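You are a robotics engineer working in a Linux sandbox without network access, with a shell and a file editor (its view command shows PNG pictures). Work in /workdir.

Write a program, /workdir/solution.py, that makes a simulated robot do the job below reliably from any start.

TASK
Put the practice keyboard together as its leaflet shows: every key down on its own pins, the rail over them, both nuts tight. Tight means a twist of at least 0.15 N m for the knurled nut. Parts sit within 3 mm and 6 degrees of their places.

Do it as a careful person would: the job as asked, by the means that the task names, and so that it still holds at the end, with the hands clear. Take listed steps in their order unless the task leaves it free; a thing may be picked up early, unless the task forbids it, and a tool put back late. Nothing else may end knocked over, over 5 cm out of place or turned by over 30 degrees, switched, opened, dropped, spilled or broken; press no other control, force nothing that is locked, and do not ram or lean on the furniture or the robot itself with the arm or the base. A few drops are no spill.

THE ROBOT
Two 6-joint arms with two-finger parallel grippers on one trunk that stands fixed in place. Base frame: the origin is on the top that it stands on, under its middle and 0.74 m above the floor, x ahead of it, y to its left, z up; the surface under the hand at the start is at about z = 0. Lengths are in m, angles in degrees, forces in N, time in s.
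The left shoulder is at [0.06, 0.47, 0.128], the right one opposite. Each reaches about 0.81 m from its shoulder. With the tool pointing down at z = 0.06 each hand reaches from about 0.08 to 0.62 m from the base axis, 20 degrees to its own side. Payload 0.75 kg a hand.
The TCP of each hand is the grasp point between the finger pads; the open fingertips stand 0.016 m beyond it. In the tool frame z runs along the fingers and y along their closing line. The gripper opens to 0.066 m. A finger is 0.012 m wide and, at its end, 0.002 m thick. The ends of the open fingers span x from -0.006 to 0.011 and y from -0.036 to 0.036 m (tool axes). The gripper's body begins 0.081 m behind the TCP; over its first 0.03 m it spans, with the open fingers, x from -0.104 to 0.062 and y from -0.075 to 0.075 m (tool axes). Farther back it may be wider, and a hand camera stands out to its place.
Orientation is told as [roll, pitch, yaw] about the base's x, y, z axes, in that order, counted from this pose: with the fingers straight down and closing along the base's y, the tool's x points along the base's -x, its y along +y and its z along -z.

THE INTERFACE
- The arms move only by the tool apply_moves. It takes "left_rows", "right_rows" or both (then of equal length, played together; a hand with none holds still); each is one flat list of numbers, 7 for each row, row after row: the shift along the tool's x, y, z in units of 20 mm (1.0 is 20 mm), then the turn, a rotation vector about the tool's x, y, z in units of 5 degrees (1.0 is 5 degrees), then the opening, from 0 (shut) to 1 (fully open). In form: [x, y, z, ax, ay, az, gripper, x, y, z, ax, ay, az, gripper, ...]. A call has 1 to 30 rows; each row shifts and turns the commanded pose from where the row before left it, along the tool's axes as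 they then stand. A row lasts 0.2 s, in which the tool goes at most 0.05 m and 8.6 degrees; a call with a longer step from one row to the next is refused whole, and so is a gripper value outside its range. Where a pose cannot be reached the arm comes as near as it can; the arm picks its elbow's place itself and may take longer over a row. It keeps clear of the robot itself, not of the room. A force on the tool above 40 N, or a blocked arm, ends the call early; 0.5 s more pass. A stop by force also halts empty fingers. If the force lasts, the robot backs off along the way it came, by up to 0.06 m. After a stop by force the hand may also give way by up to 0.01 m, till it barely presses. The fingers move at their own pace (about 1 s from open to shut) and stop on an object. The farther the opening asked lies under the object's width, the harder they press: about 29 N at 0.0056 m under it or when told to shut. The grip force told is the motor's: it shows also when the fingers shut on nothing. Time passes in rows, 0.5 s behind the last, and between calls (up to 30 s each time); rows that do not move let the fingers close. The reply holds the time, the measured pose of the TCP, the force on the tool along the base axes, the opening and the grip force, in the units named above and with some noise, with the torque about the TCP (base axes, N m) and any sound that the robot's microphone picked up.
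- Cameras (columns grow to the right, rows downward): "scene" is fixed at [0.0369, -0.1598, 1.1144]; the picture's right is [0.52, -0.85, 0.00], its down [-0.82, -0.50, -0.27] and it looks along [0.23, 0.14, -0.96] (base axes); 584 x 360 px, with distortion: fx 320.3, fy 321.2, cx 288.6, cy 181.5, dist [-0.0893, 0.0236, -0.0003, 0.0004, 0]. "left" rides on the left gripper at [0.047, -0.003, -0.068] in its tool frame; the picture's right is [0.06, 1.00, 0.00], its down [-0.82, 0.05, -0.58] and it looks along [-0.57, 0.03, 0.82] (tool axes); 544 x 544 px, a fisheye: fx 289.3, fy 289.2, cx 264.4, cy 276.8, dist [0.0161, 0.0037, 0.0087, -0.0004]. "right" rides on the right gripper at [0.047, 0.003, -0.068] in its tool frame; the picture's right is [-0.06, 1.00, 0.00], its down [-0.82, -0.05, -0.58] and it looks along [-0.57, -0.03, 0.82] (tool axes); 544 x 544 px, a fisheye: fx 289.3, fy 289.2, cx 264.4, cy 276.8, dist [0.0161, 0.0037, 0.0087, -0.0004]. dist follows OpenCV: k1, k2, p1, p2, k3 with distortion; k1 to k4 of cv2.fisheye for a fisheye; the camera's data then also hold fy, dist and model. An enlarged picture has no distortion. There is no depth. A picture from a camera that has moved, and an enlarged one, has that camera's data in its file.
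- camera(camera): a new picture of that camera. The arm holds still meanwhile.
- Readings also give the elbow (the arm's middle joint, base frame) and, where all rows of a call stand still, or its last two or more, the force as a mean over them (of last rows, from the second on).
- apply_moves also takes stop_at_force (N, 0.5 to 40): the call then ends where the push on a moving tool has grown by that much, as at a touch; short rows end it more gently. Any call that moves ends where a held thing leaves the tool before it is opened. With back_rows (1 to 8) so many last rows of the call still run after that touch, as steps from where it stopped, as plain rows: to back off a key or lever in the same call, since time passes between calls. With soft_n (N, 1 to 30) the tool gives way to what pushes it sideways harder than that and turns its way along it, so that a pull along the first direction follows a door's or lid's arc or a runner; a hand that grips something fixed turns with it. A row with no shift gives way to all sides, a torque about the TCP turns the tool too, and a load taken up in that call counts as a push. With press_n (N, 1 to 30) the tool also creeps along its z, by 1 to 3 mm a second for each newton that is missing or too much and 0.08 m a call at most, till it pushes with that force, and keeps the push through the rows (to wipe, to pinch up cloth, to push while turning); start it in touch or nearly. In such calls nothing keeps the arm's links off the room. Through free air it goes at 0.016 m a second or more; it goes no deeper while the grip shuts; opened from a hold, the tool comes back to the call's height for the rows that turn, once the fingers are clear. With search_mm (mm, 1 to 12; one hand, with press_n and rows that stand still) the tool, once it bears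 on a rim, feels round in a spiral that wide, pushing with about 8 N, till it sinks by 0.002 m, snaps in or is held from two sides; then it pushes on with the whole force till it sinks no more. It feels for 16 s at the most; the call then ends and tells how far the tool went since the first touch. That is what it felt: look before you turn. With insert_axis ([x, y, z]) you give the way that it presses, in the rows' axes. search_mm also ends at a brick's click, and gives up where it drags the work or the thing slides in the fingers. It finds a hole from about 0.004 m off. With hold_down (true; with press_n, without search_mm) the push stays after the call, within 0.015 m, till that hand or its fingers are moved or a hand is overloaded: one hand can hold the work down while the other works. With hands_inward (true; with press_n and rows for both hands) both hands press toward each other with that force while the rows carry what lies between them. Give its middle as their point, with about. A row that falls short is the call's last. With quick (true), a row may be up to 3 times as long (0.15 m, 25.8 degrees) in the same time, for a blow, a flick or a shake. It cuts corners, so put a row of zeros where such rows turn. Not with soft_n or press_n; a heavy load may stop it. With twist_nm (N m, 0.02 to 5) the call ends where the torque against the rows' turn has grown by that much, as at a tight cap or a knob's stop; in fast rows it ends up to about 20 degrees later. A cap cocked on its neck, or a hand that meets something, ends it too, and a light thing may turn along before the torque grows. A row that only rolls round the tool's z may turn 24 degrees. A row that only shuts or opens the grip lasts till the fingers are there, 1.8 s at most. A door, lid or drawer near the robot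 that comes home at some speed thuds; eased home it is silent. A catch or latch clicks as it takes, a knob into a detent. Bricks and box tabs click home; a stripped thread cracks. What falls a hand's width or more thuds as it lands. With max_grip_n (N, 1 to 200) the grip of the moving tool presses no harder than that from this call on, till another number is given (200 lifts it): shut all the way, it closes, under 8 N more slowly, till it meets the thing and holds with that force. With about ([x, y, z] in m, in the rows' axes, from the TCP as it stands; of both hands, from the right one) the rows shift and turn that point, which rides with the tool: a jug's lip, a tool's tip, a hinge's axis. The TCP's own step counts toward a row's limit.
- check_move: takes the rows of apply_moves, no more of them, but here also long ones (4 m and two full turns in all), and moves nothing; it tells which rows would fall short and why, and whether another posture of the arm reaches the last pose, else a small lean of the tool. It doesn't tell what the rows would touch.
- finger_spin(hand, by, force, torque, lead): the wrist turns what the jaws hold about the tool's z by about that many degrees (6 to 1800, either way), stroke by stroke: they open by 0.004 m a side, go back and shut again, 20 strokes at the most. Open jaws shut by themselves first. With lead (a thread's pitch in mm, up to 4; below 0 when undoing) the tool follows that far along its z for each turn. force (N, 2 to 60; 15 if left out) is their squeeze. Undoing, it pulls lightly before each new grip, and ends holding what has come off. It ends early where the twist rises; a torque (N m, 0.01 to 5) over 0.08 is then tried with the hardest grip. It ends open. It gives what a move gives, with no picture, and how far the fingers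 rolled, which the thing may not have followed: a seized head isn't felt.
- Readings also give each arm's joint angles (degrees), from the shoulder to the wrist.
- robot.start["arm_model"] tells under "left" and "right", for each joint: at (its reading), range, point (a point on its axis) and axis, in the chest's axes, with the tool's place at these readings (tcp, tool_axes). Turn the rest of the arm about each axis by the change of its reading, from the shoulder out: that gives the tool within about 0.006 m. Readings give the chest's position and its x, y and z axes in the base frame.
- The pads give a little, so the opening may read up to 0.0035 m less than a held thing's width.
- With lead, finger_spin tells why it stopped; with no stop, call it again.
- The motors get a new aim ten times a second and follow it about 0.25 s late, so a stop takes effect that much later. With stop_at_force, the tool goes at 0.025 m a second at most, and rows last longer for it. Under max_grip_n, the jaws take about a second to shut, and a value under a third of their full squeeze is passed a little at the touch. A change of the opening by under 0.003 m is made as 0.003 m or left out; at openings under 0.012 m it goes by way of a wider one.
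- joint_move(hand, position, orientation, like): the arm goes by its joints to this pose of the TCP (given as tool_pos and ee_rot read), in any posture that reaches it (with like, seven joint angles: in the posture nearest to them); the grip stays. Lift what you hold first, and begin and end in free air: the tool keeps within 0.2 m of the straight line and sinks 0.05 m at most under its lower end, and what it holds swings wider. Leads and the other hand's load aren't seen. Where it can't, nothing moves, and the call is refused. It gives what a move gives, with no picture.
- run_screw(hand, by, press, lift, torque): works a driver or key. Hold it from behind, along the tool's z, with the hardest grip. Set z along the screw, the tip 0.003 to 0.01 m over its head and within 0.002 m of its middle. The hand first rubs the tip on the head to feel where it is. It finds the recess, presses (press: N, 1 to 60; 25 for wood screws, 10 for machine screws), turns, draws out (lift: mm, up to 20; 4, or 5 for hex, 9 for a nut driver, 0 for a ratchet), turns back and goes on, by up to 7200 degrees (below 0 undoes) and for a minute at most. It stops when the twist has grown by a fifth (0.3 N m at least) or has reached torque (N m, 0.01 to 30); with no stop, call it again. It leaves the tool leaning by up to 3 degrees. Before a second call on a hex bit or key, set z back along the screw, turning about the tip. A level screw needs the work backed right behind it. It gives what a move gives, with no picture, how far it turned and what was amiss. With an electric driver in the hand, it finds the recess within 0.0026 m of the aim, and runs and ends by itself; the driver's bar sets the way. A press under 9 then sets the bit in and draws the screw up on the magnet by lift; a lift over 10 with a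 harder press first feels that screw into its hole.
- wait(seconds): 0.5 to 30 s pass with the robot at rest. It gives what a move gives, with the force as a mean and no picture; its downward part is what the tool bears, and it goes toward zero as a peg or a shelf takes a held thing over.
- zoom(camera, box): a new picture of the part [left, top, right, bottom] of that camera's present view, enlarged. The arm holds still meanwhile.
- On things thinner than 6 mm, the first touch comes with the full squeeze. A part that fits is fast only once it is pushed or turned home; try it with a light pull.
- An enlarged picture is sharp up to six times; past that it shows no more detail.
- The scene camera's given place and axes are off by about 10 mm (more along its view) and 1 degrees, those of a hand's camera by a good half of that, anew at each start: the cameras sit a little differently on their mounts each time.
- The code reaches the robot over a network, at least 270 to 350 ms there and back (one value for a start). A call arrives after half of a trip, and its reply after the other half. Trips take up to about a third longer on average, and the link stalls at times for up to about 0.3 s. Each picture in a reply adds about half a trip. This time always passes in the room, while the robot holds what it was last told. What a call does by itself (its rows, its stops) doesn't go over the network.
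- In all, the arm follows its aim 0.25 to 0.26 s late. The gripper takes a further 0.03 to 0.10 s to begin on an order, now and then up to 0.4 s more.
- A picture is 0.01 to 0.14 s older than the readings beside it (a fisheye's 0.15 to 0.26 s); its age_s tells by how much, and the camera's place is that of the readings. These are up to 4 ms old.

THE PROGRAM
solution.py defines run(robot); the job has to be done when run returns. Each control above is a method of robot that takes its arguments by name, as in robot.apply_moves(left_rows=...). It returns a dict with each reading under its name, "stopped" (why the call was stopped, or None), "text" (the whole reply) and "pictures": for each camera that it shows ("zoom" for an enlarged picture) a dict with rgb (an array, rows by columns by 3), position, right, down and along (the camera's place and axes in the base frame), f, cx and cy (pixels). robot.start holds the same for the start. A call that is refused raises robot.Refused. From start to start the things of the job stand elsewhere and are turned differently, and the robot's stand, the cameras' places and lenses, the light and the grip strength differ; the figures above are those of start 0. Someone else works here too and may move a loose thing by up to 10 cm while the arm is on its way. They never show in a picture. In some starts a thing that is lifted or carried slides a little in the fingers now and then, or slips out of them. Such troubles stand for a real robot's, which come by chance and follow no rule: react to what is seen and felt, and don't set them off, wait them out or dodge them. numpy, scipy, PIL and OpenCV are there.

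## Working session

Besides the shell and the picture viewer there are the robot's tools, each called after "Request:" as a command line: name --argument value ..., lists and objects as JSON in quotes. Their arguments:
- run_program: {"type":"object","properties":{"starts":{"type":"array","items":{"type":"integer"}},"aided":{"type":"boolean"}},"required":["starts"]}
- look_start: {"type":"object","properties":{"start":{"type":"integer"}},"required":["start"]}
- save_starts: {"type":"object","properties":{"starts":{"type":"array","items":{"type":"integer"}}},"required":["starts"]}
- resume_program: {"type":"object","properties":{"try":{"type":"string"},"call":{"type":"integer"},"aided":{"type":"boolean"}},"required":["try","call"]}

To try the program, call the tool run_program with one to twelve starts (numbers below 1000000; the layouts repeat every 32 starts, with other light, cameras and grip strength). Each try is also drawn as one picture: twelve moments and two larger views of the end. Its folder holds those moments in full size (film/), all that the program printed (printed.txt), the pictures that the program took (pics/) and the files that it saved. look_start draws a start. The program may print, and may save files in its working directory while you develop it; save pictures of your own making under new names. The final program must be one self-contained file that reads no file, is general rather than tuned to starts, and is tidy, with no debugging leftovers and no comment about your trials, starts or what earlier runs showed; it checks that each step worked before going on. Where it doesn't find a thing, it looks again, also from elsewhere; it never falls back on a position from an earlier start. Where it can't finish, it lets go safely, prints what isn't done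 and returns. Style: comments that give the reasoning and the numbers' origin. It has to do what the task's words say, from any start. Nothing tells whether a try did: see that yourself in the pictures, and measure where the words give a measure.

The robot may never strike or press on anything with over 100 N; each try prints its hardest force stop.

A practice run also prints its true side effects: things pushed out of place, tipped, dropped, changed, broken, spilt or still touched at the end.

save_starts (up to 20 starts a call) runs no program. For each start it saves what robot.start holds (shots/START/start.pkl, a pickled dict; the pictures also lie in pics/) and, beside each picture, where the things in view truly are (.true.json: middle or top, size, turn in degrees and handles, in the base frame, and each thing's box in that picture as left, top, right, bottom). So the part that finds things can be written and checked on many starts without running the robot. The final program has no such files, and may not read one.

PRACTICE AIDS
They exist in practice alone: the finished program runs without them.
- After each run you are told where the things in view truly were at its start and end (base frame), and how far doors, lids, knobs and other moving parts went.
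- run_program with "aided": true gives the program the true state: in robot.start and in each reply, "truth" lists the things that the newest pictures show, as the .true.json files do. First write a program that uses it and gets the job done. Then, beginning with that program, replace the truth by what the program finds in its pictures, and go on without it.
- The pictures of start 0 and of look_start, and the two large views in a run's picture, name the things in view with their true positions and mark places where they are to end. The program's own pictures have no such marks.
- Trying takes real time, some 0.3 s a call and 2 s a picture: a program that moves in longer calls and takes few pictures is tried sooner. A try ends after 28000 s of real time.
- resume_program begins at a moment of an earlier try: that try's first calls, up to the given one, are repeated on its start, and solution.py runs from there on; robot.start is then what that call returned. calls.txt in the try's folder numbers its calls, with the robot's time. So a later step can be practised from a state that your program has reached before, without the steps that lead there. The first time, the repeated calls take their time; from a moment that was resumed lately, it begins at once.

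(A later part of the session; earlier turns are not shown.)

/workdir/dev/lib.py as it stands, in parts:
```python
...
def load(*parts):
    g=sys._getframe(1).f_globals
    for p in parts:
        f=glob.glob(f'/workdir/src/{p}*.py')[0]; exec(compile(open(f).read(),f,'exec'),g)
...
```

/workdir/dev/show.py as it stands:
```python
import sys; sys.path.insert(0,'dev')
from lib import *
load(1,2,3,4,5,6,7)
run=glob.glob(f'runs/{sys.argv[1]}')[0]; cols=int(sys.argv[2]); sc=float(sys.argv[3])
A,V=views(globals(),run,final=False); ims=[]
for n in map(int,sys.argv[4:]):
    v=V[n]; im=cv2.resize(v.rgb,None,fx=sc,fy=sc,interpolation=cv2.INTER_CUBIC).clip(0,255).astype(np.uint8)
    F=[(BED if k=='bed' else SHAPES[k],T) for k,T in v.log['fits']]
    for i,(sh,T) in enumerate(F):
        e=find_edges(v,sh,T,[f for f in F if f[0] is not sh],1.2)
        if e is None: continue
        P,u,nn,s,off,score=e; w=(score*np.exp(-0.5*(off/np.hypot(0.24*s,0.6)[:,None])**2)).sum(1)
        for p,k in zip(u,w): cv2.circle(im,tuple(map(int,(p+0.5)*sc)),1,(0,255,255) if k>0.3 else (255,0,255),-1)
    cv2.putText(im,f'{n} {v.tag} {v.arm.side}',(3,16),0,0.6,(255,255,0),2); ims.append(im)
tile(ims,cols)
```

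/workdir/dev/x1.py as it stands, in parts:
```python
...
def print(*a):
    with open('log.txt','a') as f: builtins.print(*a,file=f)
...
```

```bash
cd /workdir && short() { sed -e "s/('key bed', \[\([^]]*\), 0.038\], 0,/B \1/" -e "s/('knurled', /N/g" -e "s/('thumb n'[^)]*)//" -e "s/the commanded pose is now the measured one//" | cut -c1-220; }; for s in 4 1 13 18 8 14 16 28; do echo "== $s $(grep VARIANT runs/015_start$s/log.txt)"; grep -E "^   (stroke|gripped hard|step|final|open)" runs/015_start$s/log.txt | grep -v "stroke [1-4] " | short | awk '!/step/ || (n++%2==0)'; done
```

```text
== 4 VARIANT [0, 2]
   stroke 0 525.1 q6 146.5 cmd 146.8 w 22.4 14.3 tz 0.08 None [-0.13  0.04  6.61] [B 0.314, -0.023 -92.0), N[0.349, 0.084, 0.073], 0, -40.0)]
   stroke 5 600.6 q6 146.6 cmd 146.8 w 24.0 13.6 tz 0.06 None [-0.08  0.19  4.23] [B 0.314, -0.023 -92.0), N[0.349, 0.084, 0.069], 0, -72.0)]
   stroke 6 616.1 q6 146.3 cmd 146.8 w 22.4 14.3 tz 0.03 None [1.52 0.16 3.77] [B 0.314, -0.022 -92.0), N[0.349, 0.084, 0.068], 0, 4.0)]
   stroke 7 629.8 q6 75.0 cmd 75.0 w 0.0 24.6 tz 0.0 stopped in row 13 (left hand): the held thing left the tool;  [11.84  9.27  7.87] [B 0.313, -0.024 -92.0), N[0.348, 0.083, 0.068], 0, -102.0)]
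   gripped hard 651.7 q6 -153.4 cmd -153.5 w 22.1 31.3 tz 0.0 None [-0.63  2.15 -0.54] [B 0.313, -0.024 -92.0), N[0.348, 0.083, 0.068], 0, -102.0)]
   step 652.6 q6 -153.2 cmd -151.5 w 22.1 31.3 tz 0.21 None [-0.57  2.07 -0.56] [B 0.313, -0.024 -92.0), N[0.348, 0.083, 0.068], 0, -102.0)]
   step 654.6 q6 -149.7 cmd -147.5 w 22.3 31.3 tz 0.37 None [-0.47  2.17 -0.66] [B 0.313, -0.024 -92.0), N[0.348, 0.083, 0.068], 0, -104.0)]
   step 656.6 q6 -146.0 cmd -143.5 w 22.3 31.2 tz 0.38 None [-0.36  2.14 -0.65] [B 0.313, -0.024 -92.0), N[0.348, 0.083, 0.068], 0, -107.0)]
   step 658.6 q6 -142.4 cmd -139.5 w 22.3 30.9 tz 0.46 None [-0.32  2.04 -0.69] [B 0.313, -0.024 -92.0), N[0.348, 0.083, 0.068], 0, -110.0)]
   step 660.5 q6 -138.7 cmd -135.5 w 22.4 31.6 tz 0.5 None [-0.21  1.94 -0.69] [B 0.313, -0.024 -92.0), N[0.348, 0.083, 0.068], 0, -113.0)]
   step 662.5 q6 -134.2 cmd -131.5 w 23.0 31.0 tz 0.42 None [-0.07  1.19 -0.47] [B 0.313, -0.024 -92.0), N[0.348, 0.083, 0.068], 0, -114.0)]
   open 664.7 q6 -129.5 cmd -129.5 w 37.1 0.2 tz 0.01 None [-0.62  0.56 -0.55] [B 0.313, -0.024 -92.0), N[0.348, 0.083, 0.068], 0, -115.0)]
== 1 VARIANT [0, 1]
   stroke 0 507.7 q6 145.1 cmd 145.4 w 22.8 8.5 tz 0.04 None [1.86 0.63 6.72] [B 0.243, -0.012 -179.0), N[0.351, -0.041, 0.073], 0, -112.0)]
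   stroke 5 589.2 q6 144.6 cmd 145.2 w 24.0 8.6 tz 0.02 None [1.81 0.65 6.35] [B 0.242, -0.014 180.0), N[0.35, -0.046, 0.069], 0, -146.0)]
   stroke 6 603.4 q6 144.9 cmd 145.2 w 22.8 9.5 tz 0.05 None [ 2.51 -5.86  3.31] [B 0.243, -0.015 179.0), N[0.35, -0.047, 0.068], 0, -68.0)]
   stroke 7 624.7 q6 144.3 cmd 144.3 w 1.5 0.3 tz -0.02 stopped in row 16 (right hand): the held thing left the tool;  [ 7.73 -9.21  3.33] [B 0.245, -0.008 -178.0), N[0.355, -0.035, 0.068], 0, -170.0)]
   gripped hard 652.0 q6 -154.7 cmd -154.8 w 22.5 23.0 tz 0.02 None [-2.95  1.31 -1.71] [B 0.246, -0.008 -178.0), N[0.355, -0.035, 0.068], 0, -170.0)]
   step 653.1 q6 -154.5 cmd -152.8 w 22.5 23.1 tz 0.25 None [-2.96  1.44 -1.7 ] [B 0.246, -0.008 -178.0), N[0.355, -0.035, 0.068], 0, -170.0)]
   step 655.2 q6 -151.2 cmd -148.8 w 22.5 22.9 tz 0.29 None [-3.37  1.74 -1.7 ] [B 0.246, -0.008 -178.0), N[0.355, -0.035, 0.068], 0, -173.0)]
   step 657.2 q6 -146.8 cmd -144.8 w 22.5 23.2 tz 0.3 None [-3.97  1.94 -1.7 ] [B 0.246, -0.008 -178.0), N[0.355, -0.035, 0.068], 0, -175.0)]
   step 659.3 q6 -142.5 cmd -140.8 w 22.8 22.7 tz 0.24 None [-5.    2.24 -1.7 ] [B 0.246, -0.008 -178.0), N[0.355, -0.035, 0.068], 0, -176.0)]
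   step 661.4 q6 -138.4 cmd -136.8 w 23.1 23.2 tz 0.24 None [-5.96  2.51 -1.43] [B 0.246, -0.008 -178.0), N[0.355, -0.035, 0.068], 0, -176.0)]
   step 663.5 q6 -133.4 cmd -132.8 w 22.5 22.4 tz 0.06 None [-7.72  2.87 -1.56] [B 0.246, -0.009 -178.0), N[0.355, -0.036, 0.068], 0, -177.0)]
   open 666.7 q6 -130.7 cmd -130.8 w 37.2 0.1 tz 0.01 None [-8.54  3.81 -1.63] [B 0.246, -0.009 -178.0), N[0.355, -0.036, 0.068], 0, -176.0)]
== 13 VARIANT [0, 1]
   stroke 0 548.3 q6 148.3 cmd 148.2 w 24.3 9.3 tz 0.02 None [-0.05 -0.27  3.89] [B 0.325, -0.025 -89.0), N[0.354, 0.083, 0.073], 0, -26.0)]
   gripped hard 592.5 q6 -150.6 cmd -151.0 w 22.6 33.1 tz -0.11 None [-0.96  2.48 -1.17] [B 0.325, -0.025 -89.0), N[0.353, 0.083, 0.072], 0, 93.0)]
   step 593.7 q6 -149.3 cmd -149.0 w 22.4 33.0 tz -0.04 None [-0.86  2.47 -1.17] [B 0.325, -0.025 -89.0), N[0.353, 0.083, 0.072], 0, 91.0)]
   step 595.8 q6 -145.5 cmd -145.0 w 22.2 33.0 tz 0.02 None [-0.68  2.47 -1.16] [B 0.325, -0.025 -89.0), N[0.353, 0.083, 0.072], 0, 87.0)]
   step 597.9 q6 -141.7 cmd -141.0 w 22.2 33.0 tz 0.02 None [-0.46  2.47 -1.27] [B 0.325, -0.025 -89.0), N[0.353, 0.083, 0.072], 0, 84.0)]
   step 600.0 q6 -138.6 cmd -137.0 w 22.4 32.4 tz 0.2 None [-0.51  2.41 -1.07] [B 0.325, -0.025 -89.0), N[0.353, 0.083, 0.072], 0, 81.0)]
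   step 602.1 q6 -136.0 cmd -133.0 w 22.4 33.5 tz 0.4 None [-0.38  2.43 -1.17] [B 0.325, -0.025 -89.0), N[0.353, 0.083, 0.072], 0, 78.0)]
   step 604.4 q6 -134.0 cmd -129.0 w 22.8 33.0 tz 0.71 None [-0.26  2.41 -1.19] [B 0.325, -0.025 -89.0), N[0.353, 0.083, 0.072], 0, 76.0)]
   open 605.7 q6 -129.3 cmd -129.0 w 36.9 0.0 tz 0.01 None [-0.03  2.34 -1.19] [B 0.324, -0.025 -88.0), N[0.352, 0.084, 0.072], 0, 76.0)]
   stroke 0 716.8 q6 140.4 cmd 140.6 w 22.6 7.7 tz 0.03 None [ 1.38 -1.06  4.47] [B 0.325, -0.025 -88.0), N[0.359, -0.132, 0.073], 0, -23.0)]
   stroke 5 804.0 q6 140.0 cmd 140.5 w 22.6 8.3 tz 0.03 None [ 0.98 -0.23  4.27] [B 0.325, -0.025 -88.0), N[0.359, -0.132, 0.069], 0, -67.0)]
   stroke 6 822.1 q6 140.1 cmd 140.5 w 24.3 8.3 tz 0.0 None [0.16 0.1  4.78] [B 0.325, -0.025 -88.0), N[0.359, -0.132, 0.068], 0, -7.0)]
   stroke 7 836.2 q6 -14.9 cmd -14.9 w 21.3 8.8 tz -0.23 stopped in row 9 (right hand): the torque grew by the amount asked;  [ 0.46 -5.75  4.64] [B 0.327, -0.024 -87.0), N[0.364, -0.13, 0.068], 0, -90.0)]
   gripped hard 861.1 q6 -159.5 cmd -160.0 w 22.8 32.8 tz -0.1 None [-0.49 -0.55  2.16] [B 0.327, -0.024 -87.0), N[0.364, -0.13, 0.068], 0, -90.0)]
   final 864.9 q6 -148.2 cmd -148.2 w 22.0 32.8 tz -0.07 stopped in row 10 (right hand): the torque grew by the amount asked;  [-0.59 -0.33  1.96] [B 0.327, -0.024 -87.0), N[0.363, -0.13, 0.068], 0, -94.0)]
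   open 866.1 q6 -148.7 cmd -148.2 w 37.0 0.2 tz -0.03 None [-0.72 -0.54  2.06] [B 0.327, -0.024 -87.0), N[0.363, -0.13, 0.068], 0, -94.0)]
== 18 VARIANT [0, 2]
   stroke 0 461.0 q6 141.5 cmd 142.1 w 24.0 12.6 tz 0.04 None [-0.69  0.56  5.12] [B 0.286, -0.122 -89.0), N[0.316, -0.014, 0.073], 0, -26.0)]
   gripped hard 492.5 q6 -158.0 cmd -158.1 w 22.2 28.0 tz -0.02 None [-0.36  0.23  2.83] [B 0.286, -0.122 -89.0), N[0.316, -0.014, 0.073], 0, -74.0)]
   step 493.5 q6 -156.4 cmd -156.1 w 22.2 27.2 tz 0.04 None [-0.38  0.22  2.83] [B 0.286, -0.122 -89.0), N[0.316, -0.014, 0.073], 0, -75.0)]
   step 495.5 q6 -152.6 cmd -152.1 w 22.2 28.0 tz 0.01 None [-0.39  0.24  2.74] [B 0.286, -0.122 -89.0), N[0.316, -0.014, 0.073], 0, -79.0)]
   step 497.5 q6 -148.5 cmd -148.1 w 22.2 27.9 tz 0.05 None [-0.39  0.22  2.84] [B 0.286, -0.122 -89.0), N[0.316, -0.014, 0.073], 0, -83.0)]
   step 499.4 q6 -144.8 cmd -144.1 w 22.2 27.5 tz 0.06 None [-0.39  0.33  2.74] [B 0.286, -0.122 -89.0), N[0.316, -0.014, 0.073], 0, -87.0)]
   step 501.4 q6 -140.3 cmd -140.1 w 22.2 28.2 tz 0.05 None [-0.47  0.31  2.72] [B 0.286, -0.122 -89.0), N[0.316, -0.014, 0.073], 0, -91.0)]
   step 503.5 q6 -136.7 cmd -136.1 w 22.2 27.9 tz 0.04 None [-0.49  0.28  2.72] [B 0.286, -0.122 -89.0), N[0.316, -0.014, 0.073], 0, -95.0)]
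   open 505.7 q6 -134.3 cmd -134.1 w 37.2 0.0 tz -0.01 None [-0.39  0.72  1.55] [B 0.286, -0.122 -89.0), N[0.316, -0.014, 0.073], 0, -97.0)]
== 8 VARIANT [1, 1]
   stroke 0 602.8 q6 148.1 cmd 148.6 w 24.1 8.3 tz 0.03 None [-0.49  0.96  4.97] [B 0.317, -0.026 -96.0), N[0.359, 0.078, 0.073], 0, -28.0)]
   stroke 5 685.0 q6 148.1 cmd 148.5 w 24.1 9.1 tz 0.01 None [-0.74  0.48  3.33] [B 0.315, -0.024 -95.0), N[0.356, 0.081, 0.069], 0, -74.0)]
   stroke 6 702.5 q6 148.0 cmd 148.5 w 24.3 8.4 tz 0.01 None [-0.97  0.71  3.37] [B 0.315, -0.024 -95.0), N[0.356, 0.081, 0.068], 0, -12.0)]
   stroke 7 714.2 q6 -1.5 cmd -1.5 w 2.4 3.4 tz -0.02 stopped in row 9 (left hand): the held thing left the tool;  [-1.15  5.44  7.15] [B 0.32, -0.028 -98.0), N[0.365, 0.075, 0.068], 0, -85.0)]
   gripped hard 733.7 q6 -151.8 cmd -151.7 w 23.6 31.6 tz 0.03 None [5.92 1.83 5.21] [B 0.32, -0.028 -98.0), N[0.365, 0.075, 0.068], 0, -85.0)]
   step 734.8 q6 -151.7 cmd -149.7 w 23.6 32.2 tz 0.24 None [6.02 1.83 5.21] [B 0.32, -0.028 -98.0), N[0.365, 0.075, 0.068], 0, -85.0)]
   step 736.9 q6 -147.2 cmd -145.7 w 23.6 32.2 tz 0.21 None [6.29 2.03 5.29] [B 0.32, -0.028 -98.0), N[0.365, 0.075, 0.068], 0, -89.0)]
   step 739.1 q6 -143.8 cmd -141.7 w 23.8 32.2 tz 0.31 None [6.66 2.26 5.06] [B 0.32, -0.028 -98.0), N[0.365, 0.075, 0.068], 0, -90.0)]
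   step 741.2 q6 -139.4 cmd -137.7 w 24.0 31.9 tz 0.27 None [7.05 2.87 4.85] [B 0.32, -0.028 -98.0), N[0.365, 0.075, 0.068], 0, -90.0)]
   step 743.3 q6 -134.8 cmd -133.7 w 23.6 32.2 tz 0.17 None [7.97 3.69 4.96] [B 0.32, -0.028 -98.0), N[0.365, 0.075, 0.068], 0, -90.0)]
   step 745.5 q6 -130.0 cmd -129.7 w 23.0 31.6 tz 0.07 None [8.88 4.53 4.87] [B 0.32, -0.028 -98.0), N[0.365, 0.075, 0.068], 0, -90.0)]
   open 747.8 q6 -128.0 cmd -127.7 w 36.9 0.6 tz 0.01 None [ 1.27 -0.59  4.6 ] [B 0.32, -0.028 -98.0), N[0.365, 0.075, 0.068], 0, -90.0)]
== 14 VARIANT [1, 1]
   stroke 0 522.2 q6 146.8 cmd 147.2 w 24.3 9.9 tz 0.08 None [-0.08 -1.18  5.71] [B 0.331, -0.025 -92.0), N[0.365, 0.082, 0.073], 0, -26.0)]
   stroke 5 599.0 q6 146.5 cmd 147.0 w 22.8 9.2 tz 0.01 None [-0.81  0.59  5.2 ] [B 0.328, -0.022 -90.0), N[0.36, 0.086, 0.069], 0, -43.0)]
   stroke 6 615.4 q6 146.5 cmd 146.9 w 23.9 9.1 tz 0.02 None [-2.57  0.88  3.39] [B 0.328, -0.022 -90.0), N[0.358, 0.086, 0.068], 0, 17.0)]
   stroke 7 633.4 q6 91.5 cmd 91.5 w 0.0 20.9 tz 0.0 stopped in row 14 (left hand): the held thing left the tool;  [12.31  8.76  5.55] [B 0.327, -0.023 -90.0), N[0.357, 0.085, 0.068], 0, -90.0)]
   gripped hard 654.8 q6 -153.7 cmd -153.6 w 23.6 26.2 tz 0.02 None [ 0.15 -0.32  5.4 ] [B 0.327, -0.023 -90.0), N[0.357, 0.085, 0.068], 0, -89.0)]
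   step 655.9 q6 -153.5 cmd -151.6 w 23.6 26.5 tz 0.29 None [ 0.16 -0.32  5.4 ] [B 0.327, -0.023 -90.0), N[0.357, 0.085, 0.068], 0, -90.0)]
   step 658.1 q6 -150.1 cmd -147.6 w 23.6 25.8 tz 0.38 None [ 0.18 -0.62  5.39] [B 0.327, -0.023 -90.0), N[0.357, 0.085, 0.068], 0, -92.0)]
   step 660.4 q6 -145.7 cmd -143.6 w 23.6 26.0 tz 0.29 None [ 0.19 -1.44  5.5 ] [B 0.327, -0.023 -90.0), N[0.357, 0.085, 0.068], 0, -92.0)]
   step 662.7 q6 -141.6 cmd -139.6 w 23.9 26.4 tz 0.29 None [ 0.14 -2.07  5.4 ] [B 0.327, -0.023 -90.0), N[0.357, 0.085, 0.068], 0, -93.0)]
   step 664.9 q6 -135.9 cmd -135.6 w 23.2 26.4 tz -0.01 None [-0.75 -3.56  5.3 ] [B 0.327, -0.023 -90.0), N[0.357, 0.085, 0.068], 0, -93.0)]
   step 667.1 q6 -132.2 cmd -131.6 w 22.4 26.7 tz 0.08 None [-1.21 -3.7   5.2 ] [B 0.327, -0.023 -90.0), N[0.357, 0.085, 0.068], 0, -93.0)]
   open 669.5 q6 -130.0 cmd -129.6 w 37.2 0.1 tz 0.0 None [-2.69 -3.77  4.41] [B 0.327, -0.023 -89.0), N[0.357, 0.085, 0.068], 0, -93.0)]
== 16 VARIANT [1, 2]
   stroke 0 514.2 q6 145.0 cmd 145.7 w 22.5 14.7 tz 0.01 None [-0.19  0.77  6.33] [B 0.358, -0.231 -90.0), N[0.388, -0.123, 0.073], 0, -30.0)]
   stroke 5 604.2 q6 145.2 cmd 145.7 w 23.0 13.9 tz 0.01 None [-2.03  1.77  4.45] [B 0.356, -0.233 -89.0), N[0.385, -0.124, 0.069], 0, -68.0)]
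   stroke 6 620.1 q6 145.4 cmd 145.8 w 24.0 15.7 tz -0.01 None [-0.11  0.62  5.64] [B 0.356, -0.233 -89.0), N[0.385, -0.124, 0.068], 0, -5.0)]
   stroke 7 636.6 q6 60.0 cmd 60.0 w 0.0 25.6 tz 0.0 stopped in row 12 (right hand): the held thing left the tool;  [-10.25   7.61   3.99] [B 0.36, -0.226 -91.0), N[0.392, -0.119, 0.068], 0, -101.0)]
   gripped hard 666.4 q6 -154.6 cmd -154.6 w 23.0 33.3 tz -0.04 None [-1.56  1.9   5.62] [B 0.36, -0.226 -91.0), N[0.392, -0.119, 0.068], 0, -101.0)]
   step 667.4 q6 -153.1 cmd -152.6 w 22.7 32.7 tz -0.02 None [-1.47  2.    5.52] [B 0.36, -0.226 -91.0), N[0.392, -0.119, 0.068], 0, -101.0)]
   step 669.5 q6 -149.0 cmd -148.6 w 22.2 32.9 tz 0.04 None [-1.02  2.    5.62] [B 0.36, -0.226 -91.0), N[0.392, -0.119, 0.068], 0, -101.0)]
   step 671.7 q6 -146.4 cmd -144.6 w 22.0 32.9 tz 0.27 None [-1.02  2.13  5.53] [B 0.36, -0.226 -91.0), N[0.392, -0.119, 0.068], 0, -101.0)]
   step 673.7 q6 -143.4 cmd -140.6 w 22.2 32.7 tz 0.39 None [-1.11  2.22  5.53] [B 0.36, -0.226 -91.0), N[0.392, -0.119, 0.068], 0, -102.0)]
   step 675.8 q6 -139.9 cmd -136.6 w 22.2 32.7 tz 0.46 None [-1.04  2.31  5.52] [B 0.36, -0.226 -91.0), N[0.392, -0.119, 0.068], 0, -105.0)]
   step 678.0 q6 -136.2 cmd -132.6 w 22.5 32.8 tz 0.51 None [-0.71  2.43  5.53] [B 0.36, -0.226 -91.0), N[0.392, -0.119, 0.068], 0, -106.0)]
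   open 681.1 q6 -133.8 cmd -130.6 w 36.7 0.1 tz 0.0 None [-0.4   2.02  5.72] [B 0.36, -0.226 -91.0), N[0.392, -0.119, 0.068], 0, -107.0)]
== 28 VARIANT [1, 0]
   stroke 0 514.6 q6 -69.8 cmd -69.8 w 22.9 6.6 tz -0.19 stopped in row 7 (right hand): the torque grew by the amount asked;  [-1.59  1.68 -0.34] [B 0.323, -0.016 -7.0), N[0.219, 0.028, 0.074], 0, -91.0)]
   gripped hard 532.2 q6 -158.1 cmd -158.1 w 22.9 32.4 tz 0.02 None [-0.62 -0.73 -0.68] [B 0.323, -0.016 -7.0), N[0.219, 0.028, 0.074], 0, -90.0)]
   step 533.3 q6 -157.3 cmd -156.1 w 22.6 32.9 tz 0.15 None [-0.63 -0.72 -0.68] [B 0.323, -0.016 -7.0), N[0.219, 0.028, 0.074], 0, -91.0)]
   step 535.4 q6 -153.3 cmd -152.1 w 22.6 33.0 tz 0.17 None [-0.71 -0.62 -0.67] [B 0.323, -0.016 -7.0), N[0.219, 0.028, 0.074], 0, -95.0)]
   step 537.5 q6 -149.4 cmd -148.1 w 22.6 33.2 tz 0.17 None [-0.84 -0.54 -0.69] [B 0.323, -0.016 -7.0), N[0.219, 0.028, 0.074], 0, -98.0)]
   step 539.6 q6 -145.5 cmd -144.1 w 22.6 33.1 tz 0.21 None [-0.92 -0.43 -0.48] [B 0.323, -0.016 -7.0), N[0.219, 0.028, 0.074], 0, -102.0)]
   step 541.6 q6 -141.6 cmd -140.1 w 22.6 33.1 tz 0.25 None [-1.04 -0.22 -0.49] [B 0.323, -0.016 -7.0), N[0.219, 0.028, 0.074], 0, -106.0)]
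   step 543.7 q6 -136.9 cmd -136.1 w 22.6 33.1 tz 0.14 None [-1.22  0.51 -0.46] [B 0.323, -0.016 -7.0), N[0.219, 0.028, 0.074], 0, -111.0)]
   open 545.9 q6 -134.0 cmd -134.1 w 37.1 0.0 tz 0.02 None [-2.52  1.26 -0.55] [B 0.323, -0.016 -7.0), N[0.219, 0.028, 0.074], 0, -113.0)]
```

```bash
cd /workdir && short() { sed -e "s/('key bed', \[\([^]]*\), 0.038\], 0,/B \1/" -e "s/('knurled', /N/g" -e "s/('key sto', /R/g" -e "s/('thumb n'[^)]*)//" -e "s/the commanded pose is now the measured one//" | cut -c1-200; }; echo == 3; tail -12 runs/015_start3/log.txt | short; echo == 2; sed -n '6,70p' runs/015_start2/log.txt | short; python3 - <<'E'
import pickle
L=pickle.load(open('runs/015_start3/log.pkl','rb'))
for i,l in list(enumerate(L))[-5:]: print(i,[(k['centre'],k['tilt']) for k in l['truth'] if 'nut' in k['name']])
L=pickle.load(open('runs/015_start2/log.pkl','rb'))
for i,l in list(enumerate(L))[30:42]: print(i,[(k['centre'],k['tilt'],k['yaw']) for k in l['truth'] if 'rail' in k['name']])
E
```

```text
== 3
  held 47 0.81 [-0.01 -1.56  0.41 -0.1  -0.05 -0.02]
  bed 47 0.70 [ 2.56  1.23  0.18 -0.3  -0.16 -0.32]
  off [-0.83 -1.49  1.98 -0.33 -0.62  0.26] [B 0.326, -0.033 -92.0), R[0.357, -0.035, 0.057], 0, -91.0)]
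  bed 48 0.57 [ 2.96  1.04 -0.06  0.05 -0.25 -0.18]
nut right 0/90/0/0 (array([111.8 , -61.41]), 0) t 128.2
  sight 49 0.63 [-0.92 -1.85 -0.39  0.01  0.03  0.  ]
  sight 50 0.79 [-0.07 -0.26 -0.54 -0.08 -0.01  0.  ]
  down [ 0.54 -1.98  1.38 -0.24 -0.2   0.19]
  width 18.700000000000003 25
  held 51 0.59 [-0.42  4.71  2.06 -1.22  0.08 -0.  ]
  vs grasp [-0.39  6.69  0.71 -0.98  0.28 -0.19]
TROUBLE the arm was stopped: stopped in row 7 (right hand): the held thing left the tool; 
== 2
rail left 0/90/20/24 (array([111.8 , -61.41]), 0) t 185.2
  sight 30 0.63 [-2.01 -1.15 -1.03 -0.03  0.01 -0.69]
  sight 31 0.60 [ 0.04  0.42  0.07  0.   -0.06  0.  ]
  down [-0.77 -1.45  6.14 -0.28  0.53 -0.06]
  width 22.3 22
  held 32 0.09 [  0.71  -3.97   0.99 -13.6    1.26   3.59]
  vs grasp [ -1.1   -2.09  -4.04 -13.34   0.72   3.59]
  held 33 0.31 [ 1.6   0.   -0.32 -8.17  0.02 -0.6 ]
rail right 0/90/0/0 goal t 121.6
  sight 34 0.98 [-0.91 -2.1   0.01 -0.17  0.02 -3.34]
  sight 35 0.93 [ 0.01 -0.16  0.12 -0.06  0.    0.03]
  down [ 1.32 -0.19 -1.12 -0.43 -0.21  0.08]
  width 20.9 22
  held 36 1.00 [-0.06 -0.    0.41  0.47  0.01  0.23]
  vs grasp [-0.06  0.18  1.53  0.9   0.21  0.15]
TROUBLE the arm was stopped: stopped in row 6 (right hand): the held thing left the tool; 
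rail right 0/90/0/0 goal t 266.0
  sight 38 0.41 [ 2.22 -0.84 -0.4  -0.07  0.   -0.23]
  sight 39 0.43 [-0.87  0.02  0.53  0.1  -0.01 -0.16]
  down [-0.98  2.23  3.36  0.64  0.16 -0.11]
  width 10.9 22
  held 40 0.46 [ 3.94  4.03 -0.2   7.45  0.21 -0.49]
  vs grasp [ 3.94  1.77 -3.57  6.82  0.05 -0.36]
  held 41 0.43 [  0.06  -4.03   0.4  -11.32   0.03   0.91]
  bed 41 0.90 [ 0.03  0.03  0.31 -0.21  0.07 -0.01]
  off [-27.17  -0.99  52.96 -10.53   0.93   0.86] [B 0.317, -0.204 -89.0), R[0.317, -0.202, 0.114], 89, -88.0)]
  held 42 0.48 [-0.01  0.    0.01  0.37 -0.   -0.05]
  bed 42 0.84 [ 0.15 -0.13  0.44 -0.21  0.08 -0.03]
  off [-1.97  2.78 33.67  1.    0.31 -0.21] [B 0.317, -0.204 -89.0), R[0.342, -0.2, 0.094], 90, -89.0)]
 TRY 0 [-0.  0.  0.] [-0.01  1.02 25.2 ]
   rub 0 0 [-0.42  1.48 25.27] [0.0, 0.3, 0.1] [R[0.345, -0.202, 0.086], 91, -89.0)]
   rub 1 1 [ 0.44  0.67 24.89] [-7.5, -3.7, 4.8] [R[0.344, -0.203, 0.086], 90, -89.0)]
   rub 2 2 [ 0.63 -0.72 24.68] [-6.4, -4.7, 6.5] [R[0.343, -0.203, 0.086], 90, -89.0)]
   rub 3 3 [ 0.34 -1.3  24.67] [-4.1, -1.1, 4.1] [R[0.342, -0.202, 0.086], 90, -88.0)]
   rub 4 4 [ 1.13 -2.42 24.72] [-4.8, -1.9, 3.3] [R[0.342, -0.204, 0.086], 90, -88.0)]
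   rub 5 5 [ 3.44 -3.14 21.13] [-6.0, -2.1, 0.7] [R[0.341, -0.206, 0.083], 89, -90.0)]
   rub 6 0 [ 3.81 -3.59 17.38] [-0.8, -0.8, -3.6] [R[0.34, -0.206, 0.079], 90, -89.0)]
   rub 7 0 [ 4.65 -3.79 13.87] [1.6, 3.0, -1.6] [R[0.34, -0.207, 0.076], 90, -89.0)]
   rub 8 0 [ 4.96 -3.83 11.3 ] [-0.1, 0.5, -2.3] [R[0.34, -0.207, 0.073], 90, -89.0)]
   rub 9 0 [ 4.85 -3.73 11.19] [-2.6, -0.5, -1.7] [R[0.34, -0.207, 0.073], 91, -89.0)]
   rub 10 1 [ 4.99 -3.73 11.  ] [-6.6, -2.8, 6.8] [R[0.34, -0.207, 0.073], 90, -89.0)]
   rub 11 2 [ 5.76 -3.69 10.93] [-4.2, -2.1, 6.4] [R[0.34, -0.208, 0.073], 91, -89.0)]
   rub 12 3 [ 7.46 -4.35 10.49] [-4.9, -0.8, 4.6] [R[0.34, -0.21, 0.073], 90, -89.0)]
   rub 13 4 [10.18 -5.24  7.34] [-3.0, -2.3, 0.7] [R[0.339, -0.213, 0.07], 90, -89.0)]
 RESULT rail 0 0 True 46.0
  held 43 0.52 [-0.04  2.03  0.16  7.07 -0.   -0.68]
  bed 43 0.85 [ 0.36  0.    0.45 -0.21  0.09 -0.01]
  off [-5.15 -7.88  1.34  7.24 -0.33 -0.43] [B 0.317, -0.204 -89.0), R[0.339, -0.213, 0.064], 90, -89.0)]
  held 44 0.43 [-0.13  0.    0.01  0.14 -0.01 -0.11]
  bed 44 0.81 [ 0.19 -0.22  0.29 -0.23  0.11  0.01]
  off [ -5.72 -10.54  35.5    7.02   0.46  -0.58] [B 0.317, -0.204 -89.0), R[0.339, -0.215, 0.098], 89, -89.0)]
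  held 45 0.39 [ 0.05  0.   -0.01  0.29  0.    0.06]
  bed 45 0.88 [ 0.1   0.07  0.57 -0.25  0.12  0.01]
  off [-3.24 -2.83 26.89 -0.63  0.56  0.49] [B 0.317, -0.204 -89.0), R[0.341, -0.206, 0.089], 89, -87.0)]
 TRY 1 [-0.51 -1.1  -0.05] [-0.25 -0.45 22.93]
   rub 0 0 [-0.56  0.3  22.96] [-0.4, 1.6, 3.0] [R[0.344, -0.202, 0.086], 91, -88.0)]
   rub 1 0 [-0.99  1.02 22.91] [-2.1, -0.3, 2.4] [R[0.345, -0.202, 0.086], 90, -88.0)]
   rub 2 1 [ 0.09  3.21 23.05] [-2.0, -0.3, 4.3] [R[0.347, -0.203, 0.086], 91, -88.0)]
   rub 3 2 [ 0.33  2.58 22.62] [-3.9, -2.6, 5.5] [R[0.347, -0.203, 0.086], 90, -88.0)]
   rub 4 3 [-0.09  1.41 22.81] [-0.2, 1.2, 8.6] [R[0.346, -0.203, 0.086], 90, -88.0)]
   rub 5 4 [ 0.48 -0.1  22.51] [-4.9, -1.4, 4.1] [R[0.344, -0.204, 0.086], 91, -88.0)]
   rub 6 5 [ 1.49 -0.99 22.11] [-4.5, -1.1, 4.5] [R[0.343, -0.204, 0.086], 90, -89.0)]
   rub 7 6 [ 0.74 -2.42 21.66] [-3.6, 0.6, 5.6] [R[0.342, -0.204, 0.086], 90, -88.0)]
 RESULT rail 0 1 False 26.2
  held 46 0.49 [-0.14 -0.   -0.03  0.32 -0.01  0.37]
48 [([0.59, -0.284, 0.007], 0)]
49 [([0.59, -0.284, 0.007], 0)]
50 [([0.59, -0.284, 0.007], 0)]
51 [([0.59, -0.284, 0.007], 0)]
52 [([0.59, -0.284, 0.007], 0)]
30 [([0.571, 0.038, 0.006], 0, 11.0)]
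31 [([0.571, 0.038, 0.006], 0, 11.0)]
32 [([0.571, 0.036, 0.044], 12, 4.0)]
33 [([0.114, -0.062, 0.021], 18, -99.0)]
34 [([0.114, -0.066, 0.006], 0, -93.0)]
35 [([0.114, -0.066, 0.006], 0, -93.0)]
36 [([0.115, -0.068, 0.045], 1, -93.0)]
37 [([0.102, -0.075, 0.011], 90, -87.0)]
38 [([0.102, -0.075, 0.011], 90, -87.0)]
39 [([0.102, -0.075, 0.011], 90, -87.0)]
40 [([0.104, -0.075, 0.055], 90, -87.0)]
41 [([0.317, -0.202, 0.114], 89, -88.0)]
```

```bash
cd /workdir && python3 dev/show.py 015_start3 4 0.8 49 50 51 52 && cp pics/m.png pics/a.png && python3 dev/show.py 015_start2 4 0.8 31 32 33 37 && python3 -c "
import cv2,numpy as np
cv2.imwrite('pics/m.png',np.vstack([cv2.imread('pics/a.png'),cv2.imread('pics/m.png')]))"
```

```text
(no output)
```

View /workdir/pics/m.png

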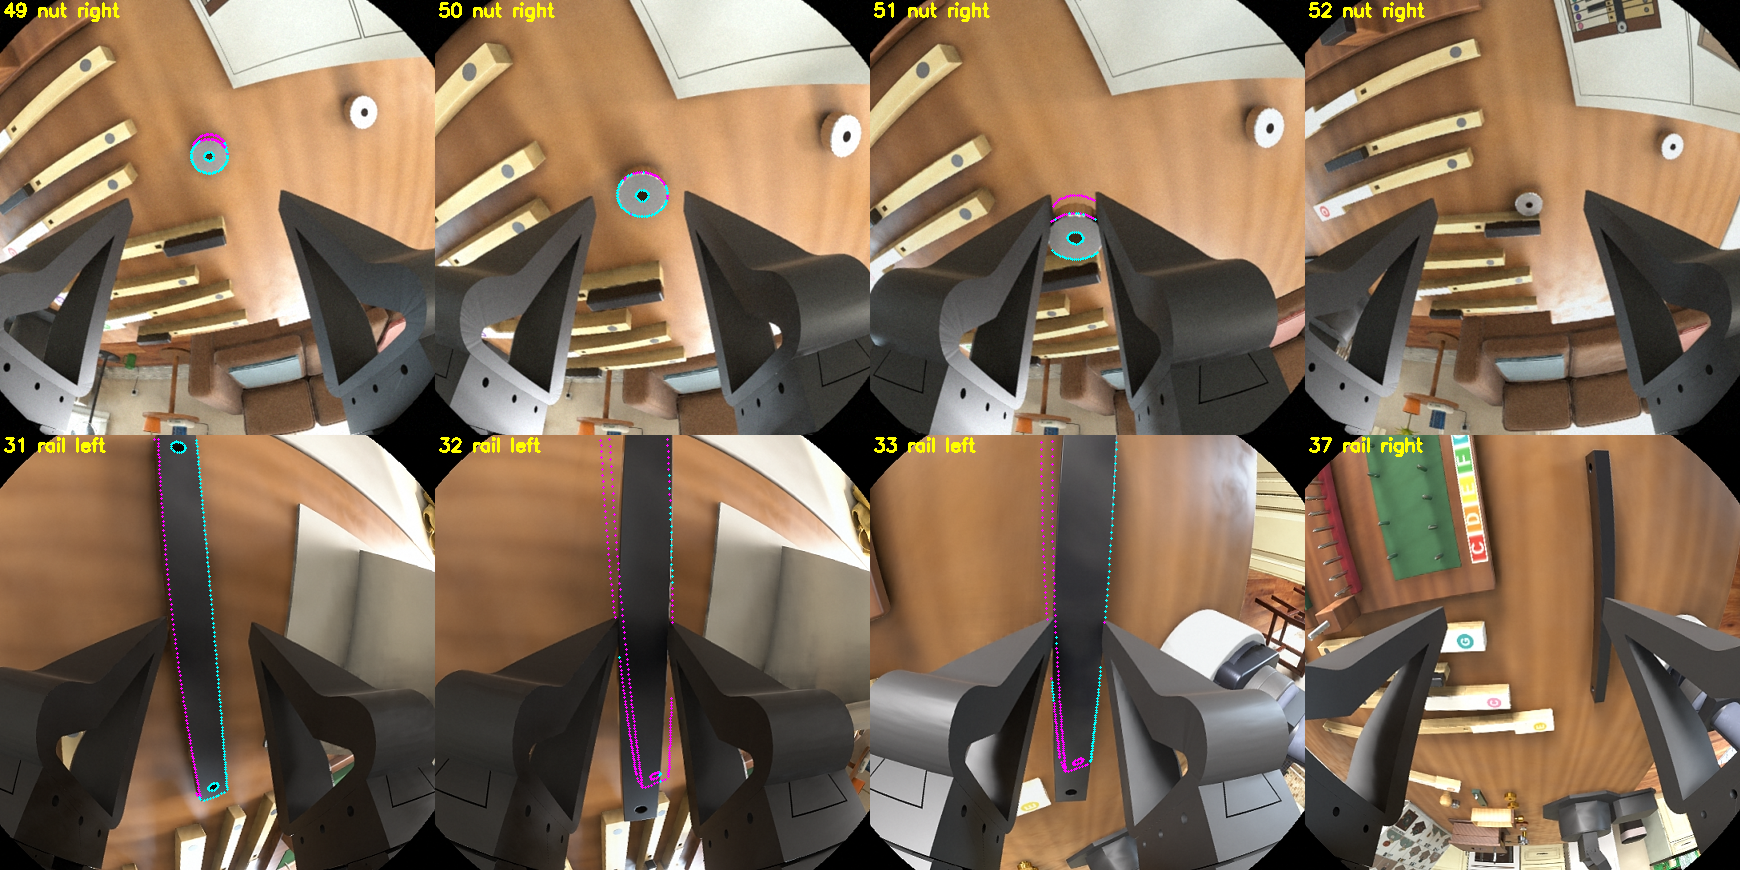

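```bash
cd /workdir && short() { sed -e "s/('key bed', \[\([^]]*\), 0.038\], 0,/B \1/" -e "s/('knurled', /N/g" -e "s/('key sto', /R/g" -e "s/('thumb n'[^)]*)//" -e "s/the commanded pose is now the measured one//" | cut -c1-${1:-200}; }; echo == 8; sed -n '6,40p' runs/015_start8/log.txt | short 330; echo == 12; sed -n '13,50p' runs/015_start12/log.txt | short 150
```

```text
== 8
rail left 0/90/-20/0 goal t 184.3
  sight 30 0.67 [-1.52 -7.07  0.47 -0.14  0.02  0.29]
  sight 31 0.93 [ 0.04  0.13 -2.56  0.03 -0.09 -0.02]
  down [-0.08 -2.1  -1.06 -0.39  0.07  0.34]
  width 20.9 22
  held 32 0.83 [ 0.11  0.04 -1.07  0.15 -0.12 -0.12]
  vs grasp [ 0.11  2.14  0.01  0.55 -0.18 -0.46]
  held 33 0.56 [-0.28  0.01 -0.07  0.12 -0.02  0.34]
  bed 33 0.86 [-0.17  0.2   0.22 -0.15 -0.11 -0.02]
  off [24.93 -1.7  58.01 -0.4   0.72 -0.12] [B 0.317, -0.027 -97.0), R[0.322, -0.034, 0.113], 1, 83.0)]
  held 34 0.61 [-0.03  0.01  0.07 -0.02 -0.    0.12]
  bed 34 0.79 [-0.12  0.27  0.05 -0.22 -0.13 -0.06]
  off [ 0.93 -0.63 30.84 -0.54  0.03 -0.35] [B 0.317, -0.027 -97.0), R[0.346, -0.038, 0.086], 1, 83.0)]
 TRY 0 [ 0. -0.  0.] [ 1.77  1.29 25.33]
   search 0 [ 8.23  2.43 11.43] 246.7 stopped in row 3 (left hand): it sank and bears again, or is held from two sides;  ["left joints allow a turn about the tool's z of: [120.0, -220.0]", 'the left tool went since the first touch: [0.0005, -0.006, -0.0139]', 'stopped in row 3 (left hand): it sank and bears again, or is held fro
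   search 1 [19.9  11.58 -5.42] 261.4 stopped in row 3 (left hand): it sank and bears again, or is held from two sides;  ["left joints allow a turn about the tool's z of: [120.0, -220.0]", 'the left tool went since the first touch: [0.0055, -0.0091, -0.0176]', 'stopped in row 3 (left hand): it sank and bears again, or is held fr
 RESULT rail 1 0 True 28.1
  held 35 0.56 [ 0.03  1.52  1.5  12.22  0.04  0.05]
  bed 35 0.76 [-0.06  0.16  0.15 -0.17 -0.13 -0.06]
  off [-11.31  21.11  -3.72  16.55   0.75  -0.56] [B 0.317, -0.027 -97.0), R[0.356, -0.058, 0.056], 18, 82.0)]
  held 36 0.53 [-0.02 -1.62 -0.07  0.03  0.03  0.05]
  bed 36 0.71 [-0.16  0.03 -0.1  -0.17 -0.1  -0.01]
  off [-12.59  16.7   33.26  15.51   0.82  -0.32] [B 0.317, -0.027 -97.0), R[0.358, -0.056, 0.093], 17, 83.0)]
  held 37 0.57 [-0.1   0.06  1.22  2.99  0.02 -0.03]
  bed 37 0.76 [-0.31  0.03  0.06 -0.21 -0.12 -0.06]
  off [ 5.49  5.63 23.96  2.22 -0.17 -1.21] [B 0.317, -0.027 -97.0), R[0.341, -0.045, 0.08], 1, 82.0)]
 TRY 1 [ 1.7  -0.54 -0.29] [ 2.06 -0.86 24.25]
   search 0 [ 5.9   0.47 10.89] 290.0 stopped in row 3 (left hand): it sank and bears again, or is held from two sides;  ["left joints allow a turn about the tool's z of: [130.0, -210.0]", 'the left tool went since the first touch: [0.0007, -0.0033, -0.0134]', 'stopped in row 3 (left hand): it sank and bears again, or is held fr
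   search 1 [ 6.16  4.4  10.02] 307.6 None ["left joints allow a turn about the tool's z of: [130.0, -210.0]", 'the left tool went since the first touch: [0.0029, 0.0008, -0.001]'] [R[0.35, -0.046, 0.07], 7, 81.0)]
   search 2 [ 7.21 -3.46 -4.17] 321.8 stopped in row 3 (left hand): it sank and bears again, or is held from two sides;  ["left joints allow a turn about the tool's z of: [130.0, -220.0]", 'the left tool went since the first touch: [-0.0076, 0.0001, -0.0143]', 'stopped in row 3 (left hand): it sank and bears again, or is held fr
 RESULT rail 1 1 True 38.5
  held 38 0.53 [-0.05 -1.43  1.23 -4.02  0.09 -0.02]
  bed 38 0.73 [-1.03 -0.46  0.24 -0.2  -0.13  0.17]
  off [ 2.89  6.17 -2.88 -1.2   2.06 -6.62] [B 0.317, -0.026 -96.0), R[0.341, -0.046, 0.055], 0, 77.0)]
  held 39 0.76 [ 0.04 -1.39  0.33 -0.02  0.04  0.08]
== 12
  held 33 0.99 [-0.05  0.01  0.51 -0.27 -0.02  0.  ]
rail right 0/90/0/0 goal t 117.8
  sight 34 0.90 [-0.79 -2.39 -2.06 -0.51 -0.01 -0.13]
  sight 35 0.84 [-0.07 -0.23  0.19 -0.07  0.   -0.01]
  down [ 1.71  1.14  1.18  0.3  -0.33 -0.  ]
  width 20.7 22
  held 36 1.00 [-0.24  0.03 -0.02  0.98 -0.01 -0.12]
  vs grasp [-0.24 -1.12 -1.18  0.68  0.32 -0.12]
  held 37 0.92 [ 0.04  0.03 -0.11  0.04  0.01 -0.  ]
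  bed 37 0.74 [-0.32  0.02  0.45  0.06 -0.27 -0.03]
  off [-23.36   0.41  53.3    0.13   0.15  -0.38] [B 0.32, -0.12 -83.0), R[0.329, -0.119, 0.109], 0, -83.0)]
  held 38 0.93 [-0.09  0.05  0.31 -0.26  0.   -0.1 ]
  bed 38 0.77 [-0.54  0.05  0.25  0.03 -0.28 -0.12]
  off [-0.25  0.41 34.95  0.08  0.02 -0.05] [B 0.32, -0.12 -83.0), R[0.352, -0.115, 0.091], 0, -83.0)]
 TRY 0 [-0.  0. -0.] [ 0.27 -1.04 19.04]
   rub 0 0 [ 1.52 -0.97 13.37] [1.0, 1.7, -2.9] [R[0.351, -0.118, 0.07], 0, -83.0)]
   rub 1 0 [ 1.67 -1.65  8.93] [2.3, 3.1, -3.8] [R[0.35, -0.118, 0.065], 0, -83.0)]
 RESULT rail 0 0 True 6.5
  held 39 0.83 [-0.03 -1.77  0.23 -0.95 -0.03 -0.23]
  bed 39 0.67 [-0.16 -0.14  0.49  0.05 -0.31 -0.03]
  off [-1.52 -3.09  2.18 -0.67  0.08 -0.13] [B 0.32, -0.12 -83.0), R[0.35, -0.118, 0.058], 0, -83.0)]
  held 40 0.80 [ 0.12 -1.81 -0.65 -7.55 -0.01 -0.58]
  bed 40 0.57 [-0.03 -0.9   1.48  0.15 -0.34 -0.24]
  off [-3.1  -8.04 26.2  -9.1   1.31 -0.32] [('key bed', [0.319, -0.126, 0.039], 1, -83.0), R[0.348, -0.121, 0.082], 9, -83.0)]
  held 41 0.94 [-0.11  0.07  0.15 -2.5   0.01  0.54]
  bed 41 0.64 [ 0.13 -1.33  0.5   0.16 -0.34 -0.38]
  off [ 2.04 -6.47 29.5  -3.35  0.44  0.76] [B 0.32, -0.126 -83.0), R[0.353, -0.12, 0.085], 4, -82.0)]
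 TRY 1 [1.66 0.33 0.03] [-5.87 -2.56 24.65]
   rub 0 0 [-3.6  -2.31 24.91] [2.2, 2.1, -1.3] [R[0.347, -0.112, 0.081], 1, -83.0)]
   rub 1 1 [-1.11 -1.64 24.72] [-2.9, -2.0, 3.7] [R[0.348, -0.115, 0.081], 1, -83.0)]
   rub 2 2 [ 0.03 -2.73 24.77] [-3.3, -2.5, 6.8] [R[0.347, -0.116, 0.081], 1, -83.0)]
   rub 3 3 [ 0.27 -3.24 24.59] [-3.4, -2.6, 5.3] [R[0.347, -0.116, 0.081], 1, -83.0)]
   rub 4 4 [ 0.75 -4.17 24.47] [-4.2, -2.7, 5.0] [R[0.346, -0.117, 0.081], 1, -83.0)]
   rub 5 5 [ 0.25 -5.05 24.39] [-3.8, -3.0, 5.5] [R[0.345, -0.116, 0.081], 1, -83.0)]
   rub 6 6 [ 1.53 -5.39 24.  ] [-5.6, -2.6, 5.8] [R[0.345, -0.117, 0.081], 1, -83.0)]
 RESULT rail 0 1 False 22.9
  held 42 0.88 [ 0.09  0.06  0.41 -0.2  -0.   -0.1 ]
  bed 42 0.65 [ 0.1  -1.51  0.47  0.16 -0.36 -0.43]
```

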